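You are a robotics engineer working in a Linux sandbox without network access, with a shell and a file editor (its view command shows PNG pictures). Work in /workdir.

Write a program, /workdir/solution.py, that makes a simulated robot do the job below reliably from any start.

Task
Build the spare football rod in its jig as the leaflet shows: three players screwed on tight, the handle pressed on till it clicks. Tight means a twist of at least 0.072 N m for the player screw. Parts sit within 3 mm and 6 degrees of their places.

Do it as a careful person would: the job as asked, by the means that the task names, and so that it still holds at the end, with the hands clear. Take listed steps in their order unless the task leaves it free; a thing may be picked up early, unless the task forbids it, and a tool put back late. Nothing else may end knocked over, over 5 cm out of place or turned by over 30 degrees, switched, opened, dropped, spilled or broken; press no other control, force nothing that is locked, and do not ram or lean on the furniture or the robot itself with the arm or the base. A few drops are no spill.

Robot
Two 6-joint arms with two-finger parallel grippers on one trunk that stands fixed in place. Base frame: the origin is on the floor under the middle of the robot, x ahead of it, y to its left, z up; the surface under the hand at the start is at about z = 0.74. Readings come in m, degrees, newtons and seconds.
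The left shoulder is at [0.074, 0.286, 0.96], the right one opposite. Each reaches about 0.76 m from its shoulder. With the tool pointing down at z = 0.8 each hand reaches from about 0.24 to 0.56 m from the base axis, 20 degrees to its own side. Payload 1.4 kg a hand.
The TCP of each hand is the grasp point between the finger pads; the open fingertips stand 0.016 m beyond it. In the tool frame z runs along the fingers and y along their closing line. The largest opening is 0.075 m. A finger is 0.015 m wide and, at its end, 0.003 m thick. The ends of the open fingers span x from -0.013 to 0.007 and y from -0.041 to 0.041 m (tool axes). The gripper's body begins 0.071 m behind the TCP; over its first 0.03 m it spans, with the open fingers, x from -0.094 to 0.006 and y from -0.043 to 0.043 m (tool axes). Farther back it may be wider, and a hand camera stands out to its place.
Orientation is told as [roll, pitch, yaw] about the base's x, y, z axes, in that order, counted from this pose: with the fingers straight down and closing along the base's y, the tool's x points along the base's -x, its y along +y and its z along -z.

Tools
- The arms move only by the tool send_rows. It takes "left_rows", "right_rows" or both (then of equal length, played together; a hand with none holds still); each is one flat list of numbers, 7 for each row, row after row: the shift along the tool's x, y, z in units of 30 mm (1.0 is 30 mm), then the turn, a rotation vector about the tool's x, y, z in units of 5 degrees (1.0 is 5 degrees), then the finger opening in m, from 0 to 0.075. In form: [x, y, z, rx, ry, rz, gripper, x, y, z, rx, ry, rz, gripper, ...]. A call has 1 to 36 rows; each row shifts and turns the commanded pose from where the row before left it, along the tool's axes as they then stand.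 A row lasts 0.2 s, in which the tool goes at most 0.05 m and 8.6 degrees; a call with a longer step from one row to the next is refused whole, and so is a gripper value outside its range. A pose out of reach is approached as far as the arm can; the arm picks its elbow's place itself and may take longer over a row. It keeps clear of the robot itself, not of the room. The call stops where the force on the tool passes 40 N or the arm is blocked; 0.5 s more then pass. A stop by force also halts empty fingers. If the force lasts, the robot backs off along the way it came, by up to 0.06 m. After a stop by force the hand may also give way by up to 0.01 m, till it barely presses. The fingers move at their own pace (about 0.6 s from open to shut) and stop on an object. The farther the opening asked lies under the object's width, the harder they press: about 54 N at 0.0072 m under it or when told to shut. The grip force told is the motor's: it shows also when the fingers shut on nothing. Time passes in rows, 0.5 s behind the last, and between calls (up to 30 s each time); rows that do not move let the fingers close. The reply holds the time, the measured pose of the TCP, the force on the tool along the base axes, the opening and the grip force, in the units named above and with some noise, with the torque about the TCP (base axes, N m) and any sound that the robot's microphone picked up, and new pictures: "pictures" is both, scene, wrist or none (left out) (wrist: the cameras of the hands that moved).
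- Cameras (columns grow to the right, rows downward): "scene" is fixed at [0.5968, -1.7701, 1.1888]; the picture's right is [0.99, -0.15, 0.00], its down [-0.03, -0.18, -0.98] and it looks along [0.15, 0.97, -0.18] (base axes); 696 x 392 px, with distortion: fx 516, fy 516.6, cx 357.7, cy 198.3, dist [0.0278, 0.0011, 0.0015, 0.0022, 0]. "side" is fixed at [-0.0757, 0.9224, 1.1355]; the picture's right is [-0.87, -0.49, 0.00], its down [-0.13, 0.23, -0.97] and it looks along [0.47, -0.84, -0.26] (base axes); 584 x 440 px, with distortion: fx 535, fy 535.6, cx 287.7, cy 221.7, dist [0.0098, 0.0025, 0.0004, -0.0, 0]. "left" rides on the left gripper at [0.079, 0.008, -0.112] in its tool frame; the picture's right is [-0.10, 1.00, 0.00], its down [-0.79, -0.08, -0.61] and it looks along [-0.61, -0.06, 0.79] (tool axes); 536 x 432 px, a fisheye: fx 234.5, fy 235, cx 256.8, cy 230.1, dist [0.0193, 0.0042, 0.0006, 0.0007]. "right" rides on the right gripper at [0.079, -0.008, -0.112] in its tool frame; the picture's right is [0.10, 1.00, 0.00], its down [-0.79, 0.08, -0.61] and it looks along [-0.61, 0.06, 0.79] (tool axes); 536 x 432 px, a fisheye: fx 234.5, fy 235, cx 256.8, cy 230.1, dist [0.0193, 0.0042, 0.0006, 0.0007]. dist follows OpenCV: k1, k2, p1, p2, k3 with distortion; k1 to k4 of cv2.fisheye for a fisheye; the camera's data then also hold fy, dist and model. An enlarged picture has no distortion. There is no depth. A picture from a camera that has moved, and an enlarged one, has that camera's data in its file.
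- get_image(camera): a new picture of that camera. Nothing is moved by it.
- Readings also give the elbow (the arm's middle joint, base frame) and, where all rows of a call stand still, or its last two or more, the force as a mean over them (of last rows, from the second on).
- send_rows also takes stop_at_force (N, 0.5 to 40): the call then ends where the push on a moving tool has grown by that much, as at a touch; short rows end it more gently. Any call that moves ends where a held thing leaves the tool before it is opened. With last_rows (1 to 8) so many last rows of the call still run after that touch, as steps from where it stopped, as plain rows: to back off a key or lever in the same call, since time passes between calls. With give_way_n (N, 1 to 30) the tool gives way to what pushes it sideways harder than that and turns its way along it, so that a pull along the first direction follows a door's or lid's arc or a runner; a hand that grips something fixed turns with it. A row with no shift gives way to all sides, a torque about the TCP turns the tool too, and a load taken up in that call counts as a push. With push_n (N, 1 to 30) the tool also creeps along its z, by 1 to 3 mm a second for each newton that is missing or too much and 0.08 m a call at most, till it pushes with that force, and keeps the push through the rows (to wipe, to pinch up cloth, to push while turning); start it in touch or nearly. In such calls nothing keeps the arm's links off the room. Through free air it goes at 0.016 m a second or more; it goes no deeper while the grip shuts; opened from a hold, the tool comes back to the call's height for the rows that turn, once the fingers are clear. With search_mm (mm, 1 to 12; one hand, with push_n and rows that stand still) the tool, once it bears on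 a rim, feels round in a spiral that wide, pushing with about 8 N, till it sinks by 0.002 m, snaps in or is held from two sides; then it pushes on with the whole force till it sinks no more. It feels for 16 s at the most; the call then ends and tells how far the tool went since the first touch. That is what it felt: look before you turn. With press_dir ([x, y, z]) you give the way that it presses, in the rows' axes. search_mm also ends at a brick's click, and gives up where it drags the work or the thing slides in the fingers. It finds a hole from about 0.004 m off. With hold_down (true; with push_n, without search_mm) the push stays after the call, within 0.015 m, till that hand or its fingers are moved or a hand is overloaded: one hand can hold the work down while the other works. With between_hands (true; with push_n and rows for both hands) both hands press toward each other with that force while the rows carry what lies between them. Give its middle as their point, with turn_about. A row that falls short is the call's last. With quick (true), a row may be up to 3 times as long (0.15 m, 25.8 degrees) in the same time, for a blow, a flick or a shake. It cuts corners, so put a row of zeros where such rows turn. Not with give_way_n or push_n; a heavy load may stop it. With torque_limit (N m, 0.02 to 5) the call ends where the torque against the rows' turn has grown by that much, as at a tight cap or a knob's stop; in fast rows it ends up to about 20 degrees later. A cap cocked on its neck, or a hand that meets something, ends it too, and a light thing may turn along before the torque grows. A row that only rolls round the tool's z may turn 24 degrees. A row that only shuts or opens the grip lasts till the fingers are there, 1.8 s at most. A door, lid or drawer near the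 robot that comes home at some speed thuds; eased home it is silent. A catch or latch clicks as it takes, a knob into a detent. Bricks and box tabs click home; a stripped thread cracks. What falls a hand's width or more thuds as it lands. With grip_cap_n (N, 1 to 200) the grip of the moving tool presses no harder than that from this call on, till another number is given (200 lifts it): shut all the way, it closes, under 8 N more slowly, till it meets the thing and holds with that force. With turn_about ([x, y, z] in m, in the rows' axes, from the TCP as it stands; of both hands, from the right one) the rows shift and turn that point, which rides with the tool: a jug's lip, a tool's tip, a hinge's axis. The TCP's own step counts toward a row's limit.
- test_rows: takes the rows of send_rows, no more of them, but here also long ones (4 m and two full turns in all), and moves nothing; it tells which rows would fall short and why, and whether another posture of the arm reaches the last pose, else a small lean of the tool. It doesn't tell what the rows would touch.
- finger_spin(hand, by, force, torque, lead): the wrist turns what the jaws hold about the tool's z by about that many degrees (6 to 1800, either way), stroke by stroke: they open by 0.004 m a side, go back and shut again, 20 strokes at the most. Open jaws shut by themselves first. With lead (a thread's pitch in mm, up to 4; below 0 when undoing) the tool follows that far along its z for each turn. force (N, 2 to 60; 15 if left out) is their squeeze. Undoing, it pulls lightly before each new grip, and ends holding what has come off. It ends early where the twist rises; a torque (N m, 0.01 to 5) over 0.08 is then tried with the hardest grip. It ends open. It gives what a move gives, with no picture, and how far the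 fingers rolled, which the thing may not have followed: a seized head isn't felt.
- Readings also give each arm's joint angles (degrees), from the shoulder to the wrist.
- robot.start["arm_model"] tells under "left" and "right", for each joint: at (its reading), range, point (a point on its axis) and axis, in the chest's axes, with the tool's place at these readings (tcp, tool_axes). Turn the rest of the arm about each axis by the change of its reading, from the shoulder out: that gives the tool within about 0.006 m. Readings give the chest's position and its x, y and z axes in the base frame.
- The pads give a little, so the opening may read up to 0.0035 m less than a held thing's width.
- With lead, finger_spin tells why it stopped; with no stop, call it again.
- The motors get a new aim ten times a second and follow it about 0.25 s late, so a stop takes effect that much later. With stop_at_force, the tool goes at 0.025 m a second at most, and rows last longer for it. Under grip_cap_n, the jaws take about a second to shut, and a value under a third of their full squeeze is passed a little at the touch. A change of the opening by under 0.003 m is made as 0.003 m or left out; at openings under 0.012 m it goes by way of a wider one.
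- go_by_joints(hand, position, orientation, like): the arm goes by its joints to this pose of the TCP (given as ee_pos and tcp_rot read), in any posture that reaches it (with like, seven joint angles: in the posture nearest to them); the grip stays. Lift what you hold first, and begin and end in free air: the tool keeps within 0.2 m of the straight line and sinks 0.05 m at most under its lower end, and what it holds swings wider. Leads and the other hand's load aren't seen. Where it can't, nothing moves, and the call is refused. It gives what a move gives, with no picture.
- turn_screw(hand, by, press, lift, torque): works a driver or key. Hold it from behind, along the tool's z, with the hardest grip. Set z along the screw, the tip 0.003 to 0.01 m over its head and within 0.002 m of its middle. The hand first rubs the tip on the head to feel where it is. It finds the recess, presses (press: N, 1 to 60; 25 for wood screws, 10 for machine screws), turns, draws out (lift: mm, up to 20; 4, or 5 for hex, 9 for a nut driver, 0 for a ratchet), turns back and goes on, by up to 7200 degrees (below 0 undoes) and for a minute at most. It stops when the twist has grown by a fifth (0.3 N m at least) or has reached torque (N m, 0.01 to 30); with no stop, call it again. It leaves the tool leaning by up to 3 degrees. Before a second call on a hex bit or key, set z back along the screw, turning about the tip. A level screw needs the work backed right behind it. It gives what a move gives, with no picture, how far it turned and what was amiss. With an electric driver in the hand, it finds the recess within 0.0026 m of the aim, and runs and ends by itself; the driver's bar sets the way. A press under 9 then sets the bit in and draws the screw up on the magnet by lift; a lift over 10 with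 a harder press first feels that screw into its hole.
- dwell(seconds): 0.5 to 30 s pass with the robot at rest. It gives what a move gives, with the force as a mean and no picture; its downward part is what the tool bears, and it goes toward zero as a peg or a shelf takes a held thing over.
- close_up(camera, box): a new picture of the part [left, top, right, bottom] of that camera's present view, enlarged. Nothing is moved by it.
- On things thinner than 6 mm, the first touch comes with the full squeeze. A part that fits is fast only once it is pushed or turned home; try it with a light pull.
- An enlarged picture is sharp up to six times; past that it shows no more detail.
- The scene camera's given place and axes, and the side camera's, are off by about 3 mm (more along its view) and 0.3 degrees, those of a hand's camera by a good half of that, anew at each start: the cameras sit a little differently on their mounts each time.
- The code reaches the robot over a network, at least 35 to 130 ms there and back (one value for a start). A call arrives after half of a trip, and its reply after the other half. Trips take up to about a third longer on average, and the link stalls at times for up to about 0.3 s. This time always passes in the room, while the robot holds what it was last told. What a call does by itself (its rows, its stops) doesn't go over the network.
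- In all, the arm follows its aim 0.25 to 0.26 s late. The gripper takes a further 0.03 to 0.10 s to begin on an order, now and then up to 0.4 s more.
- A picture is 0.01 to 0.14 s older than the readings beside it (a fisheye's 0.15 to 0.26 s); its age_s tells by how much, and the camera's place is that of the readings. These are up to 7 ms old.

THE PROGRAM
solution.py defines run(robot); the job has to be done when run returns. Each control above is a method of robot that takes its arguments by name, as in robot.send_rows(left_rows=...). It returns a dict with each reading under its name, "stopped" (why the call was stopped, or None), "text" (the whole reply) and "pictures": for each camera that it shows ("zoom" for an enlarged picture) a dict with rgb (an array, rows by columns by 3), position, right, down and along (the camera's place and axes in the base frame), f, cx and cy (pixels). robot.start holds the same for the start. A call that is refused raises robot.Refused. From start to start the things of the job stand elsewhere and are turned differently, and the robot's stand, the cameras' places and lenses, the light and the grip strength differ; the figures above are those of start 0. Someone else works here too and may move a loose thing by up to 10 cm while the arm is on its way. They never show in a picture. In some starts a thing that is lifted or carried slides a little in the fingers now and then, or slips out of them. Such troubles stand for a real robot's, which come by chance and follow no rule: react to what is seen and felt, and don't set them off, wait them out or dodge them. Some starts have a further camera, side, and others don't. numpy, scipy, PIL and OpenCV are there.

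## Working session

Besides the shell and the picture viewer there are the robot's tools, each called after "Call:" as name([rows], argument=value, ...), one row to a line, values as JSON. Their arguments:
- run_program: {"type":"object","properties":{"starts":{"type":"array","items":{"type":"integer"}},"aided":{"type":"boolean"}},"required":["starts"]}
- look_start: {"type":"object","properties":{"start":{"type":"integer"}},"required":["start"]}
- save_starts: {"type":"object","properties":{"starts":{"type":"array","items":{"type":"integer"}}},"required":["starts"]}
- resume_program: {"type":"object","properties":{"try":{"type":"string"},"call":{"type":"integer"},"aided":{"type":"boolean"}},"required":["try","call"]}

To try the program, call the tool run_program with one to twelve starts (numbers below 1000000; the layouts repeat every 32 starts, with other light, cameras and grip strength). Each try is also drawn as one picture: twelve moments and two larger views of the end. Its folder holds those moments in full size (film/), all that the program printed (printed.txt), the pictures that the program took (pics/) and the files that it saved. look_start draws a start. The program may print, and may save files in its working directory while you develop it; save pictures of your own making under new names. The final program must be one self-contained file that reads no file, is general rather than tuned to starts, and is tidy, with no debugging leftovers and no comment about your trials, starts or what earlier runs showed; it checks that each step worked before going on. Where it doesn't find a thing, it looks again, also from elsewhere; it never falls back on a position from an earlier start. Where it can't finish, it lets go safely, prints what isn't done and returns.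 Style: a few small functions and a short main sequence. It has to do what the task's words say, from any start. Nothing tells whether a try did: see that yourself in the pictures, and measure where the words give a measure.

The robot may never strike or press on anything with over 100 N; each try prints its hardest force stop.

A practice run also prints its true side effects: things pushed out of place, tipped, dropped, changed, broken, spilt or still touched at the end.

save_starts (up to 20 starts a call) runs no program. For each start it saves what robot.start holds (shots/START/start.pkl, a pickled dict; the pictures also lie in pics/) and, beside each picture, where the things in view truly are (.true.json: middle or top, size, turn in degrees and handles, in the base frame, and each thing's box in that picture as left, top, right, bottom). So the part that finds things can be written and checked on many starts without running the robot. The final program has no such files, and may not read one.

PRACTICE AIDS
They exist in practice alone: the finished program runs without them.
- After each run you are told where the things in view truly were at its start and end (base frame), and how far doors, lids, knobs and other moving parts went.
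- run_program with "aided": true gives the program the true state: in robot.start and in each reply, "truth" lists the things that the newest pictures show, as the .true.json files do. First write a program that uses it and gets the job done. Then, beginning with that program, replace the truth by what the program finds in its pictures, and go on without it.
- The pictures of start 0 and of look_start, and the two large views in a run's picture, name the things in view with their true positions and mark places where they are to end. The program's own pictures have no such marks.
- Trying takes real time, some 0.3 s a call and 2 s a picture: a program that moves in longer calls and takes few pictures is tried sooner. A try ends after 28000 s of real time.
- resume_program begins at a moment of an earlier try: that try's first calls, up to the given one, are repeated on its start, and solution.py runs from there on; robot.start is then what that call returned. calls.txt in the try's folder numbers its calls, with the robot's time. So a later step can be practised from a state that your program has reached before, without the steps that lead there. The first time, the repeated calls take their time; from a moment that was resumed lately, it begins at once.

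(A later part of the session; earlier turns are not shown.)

```bash
cd /workdir; for s in 98 100 102; do echo "== $s"; grep -B6 -A3 "left the tool" runs/052_start$s/notes.txt | head -12 | cut -c1-170; done; grep -A30 "STEP 106" runs/052_start102/notes.txt | grep -E "through|roll|refine|TROUB" | head -12 | cut -c1-150; grep -E "roll" runs/052_start100/notes.txt runs/052_start98/notes.txt
```

```text
== 98
[226] v61 refine rrod 0.75 (151.1 86.4 -24.7 | -0.1 0.1 89.1) moved [-0.3 -0.  -1.9  0.  -0.1  0.2]
[226] PLAN 1.7 left rrod (151.1 86.4 -24.7 | -0.1 0.1 89.1) grip (-36.0 3.4 7.3 | 25.0 0.0 180.0) 0.024 to (0.0 0.0 0.0 | 0.0 0.0 90.0) True
[234] v62 refine rrod 0.56 (149.9 85.8 -24.7 | 0.0 0.0 89.2) moved [-0.6  1.3 -0.   0.1 -0.1  0. ]
[236] v63 refine rrod 0.76 (150.1 86.7 -24.6 | 0.1 0.0 89.3) moved [ 1.  -0.2  0.2  0.1  0.   0.1]
[240] grip off [ 0.6 -0.1 -0.9 -0.1  0.3  0.2] q [-18.  63.  62.  27.   9.  74.]
[241] width 0.0157
[245] STOPPED stopped in row 5 (left hand): the held thing left the tool; the commanded pose is now the measured one
[246] TROUBLE the rod the arm was stopped: stopped in row 5 (left hand): the held thing left the tool; the commanded pose is now the measured one
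[249] STEP 106 the rod clock 395.1 369.7
[254] v64 fix jig 0.90 (1.0 -1.5 -1.9 | -0.2 0.2 -0.1) moved [ 1.  -1.5 -1.9 -0.2  0.2 -0.1]
[257] v65 fix jig 0.92 (-1.4 -0.4 0.5 | 0.1 0.3 0.1) moved [-1.4 -0.4  0.5  0.1  0.3  0.1]
== 100
[223] PLAN 3.1 left rrod (155.9 67.9 -22.2 | -0.3 -0.2 89.4) grip (-36.0 5.4 7.8 | 35.0 0.0 180.0) 0.024 to (0.0 0.0 0.0 | 0.0 0.0 90.0) True
[229] v62 refine rrod 0.45 (153.3 67.0 -21.8 | -0.3 -0.2 89.5) moved [-1.   2.6  0.4 -0.   0.1  0.1]
[229] v62 fix jig 0.98 (-0.8 -0.5 0.1 | -0.0 0.1 0.0) moved [-0.8 -0.5  0.1 -0.   0.1  0. ]
[231] v63 refine rrod 0.89 (154.9 66.6 -22.1 | -0.3 -0.3 89.2) moved [-1.3  1.1  0.2 -0.  -0.  -0.2]
[233] grip off [ 0.8 -0.4 -0.8  0.   0.2 -0.1] q [-23.  66.  61.  20.  11.  69.]
[234] width 0.0157
[240] STOPPED stopped in row 9 (left hand): the held thing left the tool; the commanded pose is now the measured one
[241] TROUBLE the rod the arm was stopped: stopped in row 9 (left hand): the held thing left the tool; the commanded pose is now the measured one
[242] STEP 106 the rod clock 390.6 365.0
[247] v64 fix jig 0.89 (-0.4 -1.5 -1.4 | -0.2 0.1 0.2) moved [-0.4 -1.5 -1.4 -0.2  0.1  0.2]
[250] v65 fix jig 0.94 (1.3 0.4 1.3 | 0.3 0.5 -0.3) moved [ 1.3  0.4  1.3  0.3  0.5 -0.3]
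== 102
[270] v68 refine rrod 0.73 (139.5 53.4 -22.4 | -0.3 -0.2 85.9) moved [ 0.7  0.1 -0.7  0.1 -0.   0.2]
[270] PLAN 2.0 left rrod (139.5 53.4 -22.4 | -0.3 -0.2 85.9) grip (-36.0 4.0 6.9 | 30.0 0.0 180.0) 0.024 to (0.0 0.0 0.0 | 0.0 0.0 90.0) True
[276] v69 refine rrod 0.53 (138.9 52.9 -22.4 | -0.3 -0.2 86.0) moved [-0.6  0.6  0.   0.  -0.   0.1]
[278] v70 refine rrod 0.81 (138.9 51.8 -22.1 | -0.4 -0.3 85.9) moved [-1.1 -0.1  0.3 -0.  -0.  -0.1]
[282] grip off [ 0.1 -0.  -0.6 -0.   0.1 -0. ] q [-25.  68.  54.  30.  11.  68.]
[283] width 0.0157
[287] STOPPED stopped in row 8 (left hand): the held thing left the tool; the commanded pose is now the measured one
[288] TROUBLE the rod the arm was stopped: stopped in row 8 (left hand): the held thing left the tool; the commanded pose is now the measured one
[289] STEP 106 the rod clock 457.9 433.2
[294] v71 fix jig 0.98 (0.3 -0.6 -0.2 | 0.0 0.2 -0.0) moved [ 0.3 -0.6 -0.2  0.   0.2 -0. ]
[297] v72 fix jig 0.97 (-1.9 -0.4 -0.5 | -0.1 0.2 0.3) moved [-1.9 -0.4 -0.5 -0.1  0.2  0.3]
[311] through (182.1 53.5 -38.8 | 0.0 0.5 86.4) [0.78 0.79 0.75 0.93 0.91 0.93 0.78 0.78 0.73 0.94 0.95 0.94]
[311] through (182.3 53.4 -38.9 | 0.0 0.5 86.4) [0.76 0.77 0.75 0.93 0.92 0.94 0.78 0.77 0.74 0.93 0.95 0.93]
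[311] through (180.8 52.2 -37.9 | -0.1 0.1 87.0) [0.71 0.68 0.72 0.93 0.84 0.89 0.65 0.75 0.76 0.93 0.92 0.93]
[311] through (119.0 34.7 6.8 | 0.0 1.8 84.6) [0.6  0.79 0.29 0.58 0.83 0.87 0.61 0.73 0.29 0.62 0.81 0.86]
[318] roll 3 -4.75 86.21938
[318] v79 refine rod 0.81 (181.8 48.3 -38.8 | 5.0 0.5 86.4) moved [-0.4  0.  -0.   2.  -0.  -0. ]
[318] TROUBLE the rod no grip was found for it
[343] through (182.9 53.4 -39.4 | -0.0 0.6 86.3) [0.78 0.82 0.77 0.92 0.94 0.92 0.79 0.8  0.75 0.93 0.94 0.93]
[343] through (182.3 53.1 -38.9 | -0.0 0.5 86.4) [0.73 0.8  0.75 0.92 0.93 0.93 0.74 0.8  0.75 0.93 0.94 0.93]
[343] through (181.6 52.6 -38.4 | -0.0 0.4 86.6) [0.67 0.67 0.7  0.95 0.85 0.95 0.71 0.79 0.75 0.92 0.93 0.93]
[343] through (120.3 31.0 5.9 | -0.1 2.3 83.5) [0.6  0.75 0.28 0.68 0.79 0.77 0.66 0.76 0.31 0.71 0.79 0.78]
[350] roll -33 -2.75 108.65324
runs/052_start100/notes.txt:[271] roll 21 -1.25 102.47226
runs/052_start100/notes.txt:[303] roll 18 -2.75 60.97576
runs/052_start100/notes.txt:[335] roll 18 0.25 69.29838
runs/052_start100/notes.txt:[367] roll 12 0.75 59.31556
runs/052_start100/notes.txt:[399] roll 21 0.25 93.07235
runs/052_start98/notes.txt:[278] roll 6 -0.75 61.44152
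runs/052_start98/notes.txt:[357] roll -30 -2.25 79.55352
```

View /workdir/runs/052_start102/film.png

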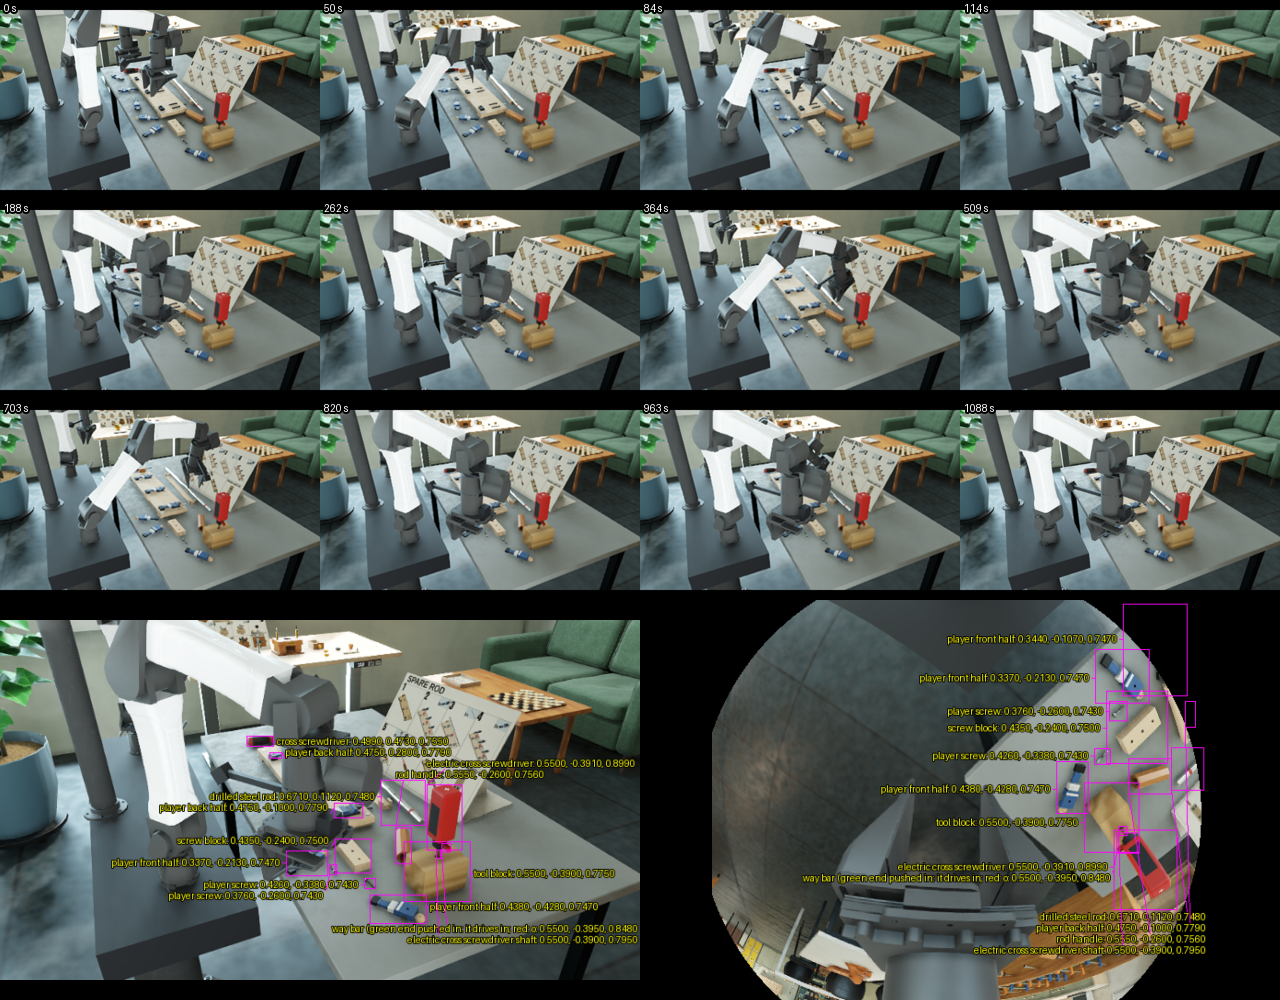

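```bash
cd /workdir; ls; ls src dev; wc -l src/*; ls runs | tail -20
```

```text
build.sh
dev
mkstate.py
mont.py
n.sh
pics
runs
shots
show.py
solution.py
src
start0
dev:
calib.py
d23.py
dbg.py
e1.py
e10.py
e11.py
e12.py
e13.py
e14.py
e15.py
e16.py
e17.py
e18.py
e19.py
e2.py
e20.py
e21.py
e22.py
e23.py
e24.py
e25.py
e26.py
e3.py
e4.py
e5.py
e6.py
e7.py
e8.py
e9.py
e_grip.py
e_rod.py
ed.py
fit_arm.py
fit_finger.py
fit_halves.py
fit_joint.py
fit_rest.py
fit_rod.py
fit_screw.py
h.py
hooks.py
kin.py
lay10.pkl
lay11.pkl
lay3.pkl
lay5.pkl
lay7.pkl
lay9.pkl
mk23.py
mv.py
mv_show.py
p24.py
p25.py
src_v1
src_v2
src_v3
src_v4
src_v5
src_v6
src_v7
src_v7a
src_v8
state.py
t_awk.py
t_cover.py
t_driver.py
t_end.py
t_enter.py
t_front.py
t_head.py
t_hover.py
t_least.py
t_near.py
t_near2.py
t_plan.py
t_push.py
t_rod.py
t_rod2.py
t_roll.py
t_roll2.py
t_route.py
t_scan.py
t_screws.py
t_seen.py
t_stroke.py
t_tilt.py
t_tip.py
t_tipview.py
t_turn.py
t_twist.py
t_where.py
tools.py
vis.py
where.pkl

src:
a_geometry.py
b_vision.py
c_shapes.py
d_arm.py
e_bench.py
f_find.py
g_carry.py
h_build.py
i_main.py
   163 src/a_geometry.py
   205 src/b_vision.py
   176 src/c_shapes.py
   252 src/d_arm.py
   133 src/e_bench.py
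   297 src/f_find.py
   371 src/g_carry.py
   450 src/h_build.py
    54 src/i_main.py
  2101 total
047_start30
047_start31
047_start78
047_start80
048_start26
049_start26
050_start26
051_start26
052_start100
052_start101
052_start102
052_start103
052_start104
052_start105
052_start106
052_start107
052_start96
052_start97
052_start98
052_start99
```

```bash
cd /workdir; cat src/f_find.py
```

```text
# ---------------------------------------------------------------- finding things

def find_jig(arm, view):
    """Matches a plan of the board, light wood with dark nests, for each likely error of the camera's axes."""
    step, eye = 3 * MM, view.eye
    corner = np.array([-0.105, -0.25])
    x, y = np.meshgrid(np.arange(corner[0], 0.065, step), np.arange(corner[1], 0.305, step), indexing='ij')
    board = np.full(x.shape, 0.4, np.float32)
    for (low, high), shade in [(JIG.solids[-2], 1)] + [(solid, 0) for solid in JIG.dark]:
        board[(x > low[0] - MM) & (x < high[0] + MM) & (y > low[1] - MM) & (y < high[1] + MM)] = shade
    board -= cv2.GaussianBlur(board, (0, 0), 8)
    best = []
    for angles in itertools.product((-5, -2.5, 0, 2.5, 5), (-5, -2.5, 0, 2.5, 5), (-8, -4, 0, 4, 8)):
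        view.eye = pose(Rotation.from_euler('xyz', angles, degrees=True).as_matrix() @ eye[:3, :3], eye[:3, 3])
        points, colour, seen = view.plan(corner - (0.15, 0.25), (0.2, 0.55), BOARD + 4 * MM, step)
        wood = np.log(np.maximum(colour[..., 0] - 0.5 * colour[..., 2], 0) + 20)
        wood = (wood - cv2.GaussianBlur(wood * seen, (0, 0), 8) / (cv2.GaussianBlur(seen * np.float32(1), (0, 0), 8) + 1e-3)) * seen
        match = cv2.matchTemplate(wood.astype(np.float32), board, cv2.TM_CCOEFF_NORMED)
        off = np.linalg.norm(points[:match.shape[0], :match.shape[1], :2] - corner, axis=-1)
        match[off > 0.07 + 3 * arm.unsure[0, 0] ** 0.5] = -1
        place = points[np.unravel_index(match.argmax(), match.shape)][:2] - corner
        best.append((match.max(), eye @ inv(view.eye) @ shift(*place)))
    view.eye = eye
    return any(arm.fix(view, guess=guess, unsure=doubt(4, 1.5)) for _, guess in sorted(best, key=lambda b: -b[0])[:3])


def ramp(value, low, high):
    return np.clip((value - low) / (high - low), 0, 1)


def marks(view):
    """How blue, wooden, orange, red and rough each pixel is."""
    size = max(1.0, view.lens['f'] * -view.eye[2, 2] / (view.eye[2, 3] - TABLE) / 1900)
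    log = np.log(cv2.GaussianBlur(view.rgb, (0, 0), 0.8 * size ** 0.5) + 12)
    warm, green, light = log[..., 0] - log[..., 2], log[..., 1] - (log[..., 0] + log[..., 2]) / 2, log.mean(-1)
    grey = (np.abs(warm) < 0.2) & (np.abs(green) < 0.1) & (light > np.median(light) - 0.4)
    warm, green, light = (value - np.median(value[grey]) for value in (warm, green, light))
    rough = cv2.GaussianBlur(np.abs(light - cv2.GaussianBlur(light, (0, 0), 2 * size ** 0.5)), (0, 0), 1.5 * size)
    rough = ramp(rough - 2 * np.median(rough), 0.01 / size, 0.055 / size)
    red = ramp(-green, 0.15, 0.3)
    return dict(blue=ramp(-warm, 0.3, 0.55), wood=ramp(warm, 0.07, 0.16) * (1 - red), orange=ramp(warm, 0.45, 0.65) * (1 - red),
                red=red, rough=cv2.morphologyEx(rough, cv2.MORPH_CLOSE, np.ones((int(4 * size) | 1,) * 2)))


def lying(height, pitch=0):
    return shift(z=TABLE + height * MM) @ turn(Y, pitch)


# For each kind: how it lies on the table, the heights at which it is sought, and the patches
# (mark, from x, to x, half width, weight) of its look from above; later patches are painted over earlier ones.
HALF_LOOK = [('blue', -85, 30, 24, -0.7), ('blue', -22, 17, 15, 1), ('blue', -61, -37, 8, 1)]
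ROD_LOOK = [('rough', -345, 285, 14, -0.5), ('rough', -330, 270, 8, 1), ('red', -285, -275, 8, 20)]
LOOKS = {
    BACK: (lying(14), (11,), HALF_LOOK),
    FRONT: (lying(0), (11,), HALF_LOOK),
    HANDLE: (lying(15.5), (16,), [('orange', -62, 62, 27, -0.7), ('orange', -50, 50, 15, 1)]),
    SCREWDRIVER: (lying(15), (18,), [('red', -60, 65, 24, -0.3), ('red', -48, -26, 15, 1), ('red', 34, 54, 10, 1), ('rough', 62, 150, 3, 1)]),
    SCREW_BLOCK: (lying(20), (20,), [('wood', -30, 30, 60, -0.4), ('wood', -20, 20, 50, 1), ('rough', -23, 23, 53, 3), ('rough', -17, 17, 47, 0)]),
    TOOL_BLOCK: (lying(70), (0, 70), [('wood', -62, 62, 45, -0.7), ('wood', -52, 52, 35, 1), ('red', -40, 52, 30, 1)]),
    RESTING_ROD: (lying(22), (22,), ROD_LOOK),
    LOOSE_ROD: (lying(8), (8,), ROD_LOOK),
    LEAFLET: (lying(0), (2,), [('rough', -14, 0, 210, -0.5), ('rough', -2, 3, 210, 1)]),
    SCREW: (shift(x=-15 * MM) @ lying(4.8, 4.35), (3.5,), [('rough', *patch) for patch in (
        (-21, 22, 11, -0.8), (-21, 22, 8, -0.5), (-21, 22, 6.5, -0.3), (-18, 19, 5, 0), (-29, -19, 5, -1), (20, 30, 5, -1),
        (-15, 16, 3.5, 1), (-15.5, -10, 5.5, 1))]),
}
ROUGHLY = {BACK: doubt((3, 3, 1.5), (1, 1, 5)), FRONT: doubt((3, 3, 1.5), (1, 1, 5)), HANDLE: doubt((3, 3, 1.5), (10, 1, 5)),
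           SCREW: doubt((1, 1.2, 0.1), (0.1, 0.1, 6), shift(x=-15 * MM))}


def plan_of(views, mark, low, high, heights, step, hidden, floor=TABLE):
    """The mean of a mark over the views, as seen from above; what the `hidden` things cover is left out."""
    x, y = np.meshgrid(np.arange(low[0], high[0], step), np.arange(low[1], high[1], step), indexing='ij')
    total, weight = np.zeros(x.shape), np.full(x.shape, 0.01)
    for view in views:
        view.marks = view.marks or marks(view)
        bare = view.without(hidden, floor)
        pixels = [view.project(np.stack([x, y, np.full(x.shape, floor + z * MM)], -1)) for z in heights]
        seen = np.all([bare.sees(p) for p in pixels], 0) / ((x - view.eye[0, 3]) ** 2 + (y - view.eye[1, 3]) ** 2 + 0.01) ** 2
        total += seen * np.min([sample(view.marks[mark], p) for p in pixels], 0)
        weight += seen
    near, far = (BOARD_NEAR, BOARD_FAR) if floor == BOARD else (NEAR, FAR + 0.1 * X[:2])
    return (total / weight * (x > near[0]) * (x < far[0]) * (y > near[1]) * (y < far[1])).astype(np.float32)


def spot(views, shape, low, high, hidden=(), headings=range(0, 360, 8), step=1.5 * MM, count=1, floor=TABLE):
    """The likeliest places of a thing that lies on the floor between two corners, with their scores (1 is a full match)."""
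    origin, heights, patches = LOOKS[shape]
    corners = np.array([(x, y, 0) for _, a, b, w, _ in patches for x in (a, b) for y in (w, -w)]) * MM
    reach = np.ceil(np.abs(apply(turn(Z, list(headings)), corners)).max((0, 1))[:2] / step).astype(int)
    plans = {mark: plan_of(views, mark, low - reach * step, high + reach * step, heights, step, hidden, floor) for mark in {p[0] for p in patches}}
    cells = np.stack(np.meshgrid(*(np.arange(-n, n + 1) * step / MM for n in reach), indexing='ij'), -1)
    best = way = -1.0
    for angle in headings:
        x, y = np.moveaxis(cells @ turn(Z, angle)[:2, :2], -1, 0)
        paint = {mark: np.zeros(x.shape, np.float32) for mark in plans}
        for mark, a, b, w, weight in patches:
            paint[mark] += (weight - paint[mark]) * np.clip(0.5 + np.minimum(np.minimum(x - a, b - x), w - np.abs(y)) * MM / step, 0, 1)
        score = sum(cv2.matchTemplate(plans[mark], paint[mark], cv2.TM_CCORR) for mark in plans) / sum(p[p > 0].sum() for p in paint.values())
        way, best = np.where(score > best, angle, way), np.maximum(score, best)
    found = []
    for _ in range(count):
        cell = np.unravel_index(best.argmax(), best.shape)
        place = shift(*(low + np.array(cell) * step), floor - TABLE) @ turn(Z, way[cell])
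        found.append((best[cell], place @ origin))
        cv2.fillConvexPoly(best, cv2.convexHull(((apply(place, corners)[:, 1::-1] - low[::-1]) / step).astype(np.int32)), -1)
    return found


def calibrate(bench):
    """Finds the jig, and lets each arm learn its errors from several views of it."""
    left, right = bench.arms
    if not find_jig(left, left.look()):
        raise Trouble('the jig was not found')
    right.error[BASE] = left.error[BASE] + np.subtract(SHOULDERS['right'], SHOULDERS['left'])
    right.unsure[BASE, BASE] = left.unsure[BASE, BASE] + np.eye(3) * 0.006 ** 2
    find_jig(right, right.look())
    for arm in bench.arms:
        arm.find_fingers()
        for y, side in ((0.19, ABOVE), (0.05, RIGHT), (0.15, LEFT), (0.1, ABOVE)):
            bench.look_at(np.array([-0.02, arm.side * y, BOARD]), 0.22, 0.12, side, [arm])
        arm.find_fingers()


def refine(bench, view, thing, unsure, least=0.5):
    """Fits a thing's outline near where it is thought to be; says whether enough of it is there."""
    T, share, _ = fit(view, thing.shape, thing.T, unsure, bench.but(thing, bench.unseen))
    note('refine', view, thing, T, share)
    if share > least:
        thing.T = T
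    return share > least


def shows_bore(bench, view, handle, T):
    """Whether the end that a handle at T turns to x has the bore, which is shaded unevenly; None if that end does not show."""
    face = apply(T, 50 * MM * X + np.arange(1, 10)[:, None, None] * MM * turn(X, np.arange(0, 360, 10.0))[:, :3, 1])
    pixels = view.project(face)
    if unit(view.eye[:3, 3] - face[0, 0]) @ T[:3, 0] > 0.3 and view.without(bench.but(handle, bench.unseen)).sees(pixels).all():
        light = np.log(sample(cv2.GaussianBlur(view.rgb, (0, 0), 1), pixels).mean(-1) + 12)
        note('bore', np.ptp(np.percentile(light, (8, 92))))
        return bool(np.ptp(np.percentile(light, (8, 92))) > 0.3)


def find_bore(bench, handle):
    """Looks at an end of the handle to learn which way round it lies; if neither shows, the way to the rod will tell."""
    for side, way in itertools.product((ABOVE, LEFT, RIGHT, NEARSIDE), (0, 180)):
        with contextlib.suppress(Trouble):
            view = bench.look_at(apply(handle.T @ turn(Z, way), 0.09 * X), 0.17, 0.07, side)
            found = refine(bench, view, handle, doubt((3, 3, 1.5), (10, 1, 3)))
            bore = shows_bore(bench, view, handle, handle.T @ turn(Z, way)) if found else None
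            if bore is not None:
                handle.T = handle.T @ turn(Z, way + 180 * (not bore))
                return


def find_near(bench, view, thing, radius, turned=180, others=()):
    """Seeks a thing within the radius of where it was, on the table or on the board; gives its score, or 0 if it is not there."""
    place, small, hidden = thing.T @ inv(LOOKS[thing.shape][0]), thing.shape is SCREW, bench.but(thing, bench.unseen) + list(others)
    floors = [(TABLE, NEAR - 0.01, FAR), (BOARD, BOARD_NEAR, BOARD_FAR)][::-1 if place[2, 3] > 0.02 else 1]
    for floor, low, high in floors[:1 if radius < 0.05 else 2]:
        low, high = np.maximum(place[:2, 3] - radius, low), np.minimum(place[:2, 3] + radius, high)
        headings = heading(place) + np.arange(-turned, turned + 1, 4 if small else 8)
        if (high > low + 2 * MM).all():
            (score, T), = spot([view], thing.shape, low, high, hidden, headings, (0.5 if small else 1.5) * MM, 1, floor)
            note('near', view, thing, T, score)
            if score > (0.5 if turned > 90 else 0.4):
                thing.T = T @ turn(Z, 180 * (thing.shape is HANDLE and T[:3, 0] @ thing.T[:3, 0] < 0))
                return score * (refine(bench, view, thing, ROUGHLY[thing.shape]) or small)
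    return 0


def find_halves(bench, views):
    """A front has a light stripe where a back is blue."""
    for score, T in spot(views, BACK, NEAR, FAR, bench.things, count=6):
        stripe = apply(T, -16 * MM * X)[:2]
        front = plan_of(views, 'blue', stripe - 2 * MM, stripe + 3 * MM, (13,), MM, ()).mean() < 0.75
        shape, T = (FRONT, T @ shift(z=-14 * MM)) if front else (BACK, T)
        if score > 0.45 and bench.lacks(shape):
            bench.add(shape, T)


def find_fixture(bench, views, shape, places, unsure):
    """Of some likely places of a thing, takes the one where most of its outline shows in the three best views."""
    found = []
    for _, T in places:
        best = sorted(views, key=lambda view: len(outline(view, shape, T, bench.things)[0]))[-3:]
        fits = [fit(view, shape, T, unsure, bench.things)[:2] for view in best]
        found.append((np.mean([share for _, share in fits]), max(fits[::-1], key=lambda f: f[1])[0]))
    share, T = max(found, key=lambda f: f[0])
    note('block', place_text(T), share)
    if share > (0.6 if shape is RESTING_ROD else 0.75) - 0.1 * bench.surveys:
        return bench.add(shape, T)


def find_rod(bench, views):
    """Finds the rod in its rest, and the leaflet behind it."""
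    places = spot(views, RESTING_ROD, np.array([0.05, -0.15]), np.array([0.25, 0.25]), bench.things, np.arange(75, 105, 0.5), count=4)
    rod = find_fixture(bench, views, RESTING_ROD, places, doubt((10, 10, 1), (0.5, 0.5, 1.5)))
    if rod and bench.lacks(LEAFLET):
        (_, T), = spot(views, LEAFLET, np.array([rod.T[0, 3] + 0.025, -0.2]), np.array([0.3, 0.16]), bench.things, range(-16, 17))
        bench.add(LEAFLET, T)


def fit_through(views, shape, T, unsure, others):
    """Fits an outline in one view after the other; gives the mean share that was found, and the pose."""
    shares = []
    for view in views * 2:
        T, share, information = fit(view, shape, T, unsure, others)
        unsure = np.linalg.inv(np.linalg.inv(unsure) + information / 16) + doubt(0.7, 0.1)
        shares.append(share)
    note('through', place_text(T), np.round(shares, 2))
    return np.mean(shares[len(views):]), T


def shows_hole(bench, view, rod):
    return refine(bench, view, rod, doubt((2, 0.3, 0.3), (4, 0.05, 0.05)), least=0.7)


def find_roll(bench, rod):
    """Learns how far a rod has rolled. What it mirrors runs along it in streaks, and only a hole breaks them."""
    outward, broken = turn(X, np.arange(-90, 270, 3.0))[:, :3, 2], 0
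    skin = apply(rod.T, 8 * MM * outward[:, None] + np.arange(-9, 9.1, 0.5)[:, None] * MM * X)
    for side in (NEARSIDE, RIGHT, ABOVE):
        view = bench.look_at(rod.T[:3, 3], 0.16, 0.05, side)
        facing = outward @ rod.T[:3, :3].T @ unit(view.eye[:3, 3] - rod.T[:3, 3]) > 0.1
        steps = np.abs(np.diff(sample(view.rgb, view.project(skin)), axis=1)).sum(-1)
        broken += facing[:, None] * (ramp(steps, 20, 90) - 0.12)
    broken = sum(np.roll(broken[:60] + broken[60:], step, (0, 1)) for step in itertools.product(range(-6, 7), repeat=2))
    row, column = np.unravel_index(broken.argmax(), broken.shape)
    note('roll', 3 * row - 90, column / 2 - 8.75, broken.max())
    rod.T = rod.T @ shift(x=(column / 2 - 8.75) * MM) @ turn(X, 3 * row - 90)
    shows_hole(bench, view, rod)


def find_loose_rod(bench, rod):
    """Finds the rod after it has left the hand: on the table, in its rest, in the grooves or on the halves."""
    spots = ((-0.25, ABOVE), (-0.25, NEARSIDE), (-0.25, RIGHT), (0, ABOVE), (0.2, ABOVE), (0.2, NEARSIDE))
    views = [bench.look_at(np.array([0.05, y, BOARD]), 0.3, 0.16, side) for y, side in spots]
    places = [T for floor in (TABLE, -30 * MM, -8 * MM, 0) for _, T in
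              spot(views, LOOSE_ROD, np.array([-0.15, -0.1]), np.array([0.25, 0.2]), (), np.arange(80, 100, 0.5), floor=floor)]
    share, T = max((fit_through(views, LOOSE_ROD, T, doubt(4, (0.1, 1, 1)), bench.but(rod)) for T in places), key=lambda f: f[0])
    if share < 0.45:
        raise Trouble('the rod was not found')
    rod.T = T
    find_roll(bench, rod)


def find_block(bench, views, shape):
    places = [place for headings in ((0,), (90,), range(0, 180, 3)) for place in spot(views, shape, NEAR, FAR, bench.things, headings, count=3)]
    find_fixture(bench, views, shape, places, doubt((10, 10, 1), (0.5, 0.5, 5)))


def find_screws(bench, views):
    """Looks closely at each place that may hold a screw, and keeps the likeliest; one that gave trouble counts for less."""
    wanted, found = 3 - len(bench.all(SCREW)), []
    for rough, T in spot(views, SCREW, NEAR, FAR, bench.things, step=MM, count=8):
        screw = Thing(SCREW, T)
        if rough > 0.25 and sum(score > 0.7 for score, _ in found) < wanted:
            with contextlib.suppress(Trouble):
                view = bench.look_at(apply(T, 15 * MM * X), 0.2, 0.055)
                score = find_near(bench, view, screw, 0.02, others=[other for _, other in found])
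                found += [(score - 0.3 * any(apart(screw.T, place)[0] < 0.03 for place in bench.doubtful), screw)] if score else []
    bench.things += [screw for _, screw in sorted(found, key=lambda f: -f[0])[:wanted]]


def find_on_board(bench):
    """Looks the jig's board over for parts that have fallen on it."""
    for y in NESTS:
        view = bench.look_at(np.array([-0.02, y, BOARD]), 0.25, 0.12, bench.sides[0])
        for shape in filter(bench.lacks, (BACK, FRONT, HANDLE, SCREW)):
            thing = Thing(shape, shift(-0.02, y, BOARD - TABLE) @ LOOKS[shape][0])
            if find_near(bench, view, thing, 0.11):
                bench.things.append(thing)


def survey(bench):
    """Looks the table over, each time from another side, and adds what it shows beyond the things that are known."""
    tiles = ((-.16, -.55), (.02, -.58), (.06, -.45), (-.16, -.35), (-.02, -.33), (.15, -.35), (.15, -.15), (-.16, -.15),
             (-.16, .05), (.15, .05), (.15, .25), (-.16, .25), (-.16, .42), (.06, .42))
    views = [bench.look_at(np.array([x, y, TABLE]), 0.3, 0.125, bench.sides[0]) for x, y in tiles]
    bench.sides, bench.surveys = bench.sides[1:] + bench.sides[:1], bench.surveys + 1
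    bench.things = bench.but(bench.unseen)
    if bench.lacks(RESTING_ROD) and bench.lacks(ROD):
        find_rod(bench, views)
    find_halves(bench, views)
    for shape in filter(bench.lacks, (HANDLE, SCREWDRIVER)):
        (score, T), = spot(views, shape, NEAR, FAR, bench.things, range(0, 360, 3))
        if score > 0.5:
            bench.add(shape, T)
    for shape in filter(bench.lacks, (TOOL_BLOCK, SCREW_BLOCK)):
        find_block(bench, views, shape)
    if any(map(bench.lacks, (LEAFLET, TOOL_BLOCK, SCREW_BLOCK))):
        bench.things.append(bench.unseen)
        raise Trouble("the leaflet or a tool's block was not found")
    find_screws(bench, views)
```

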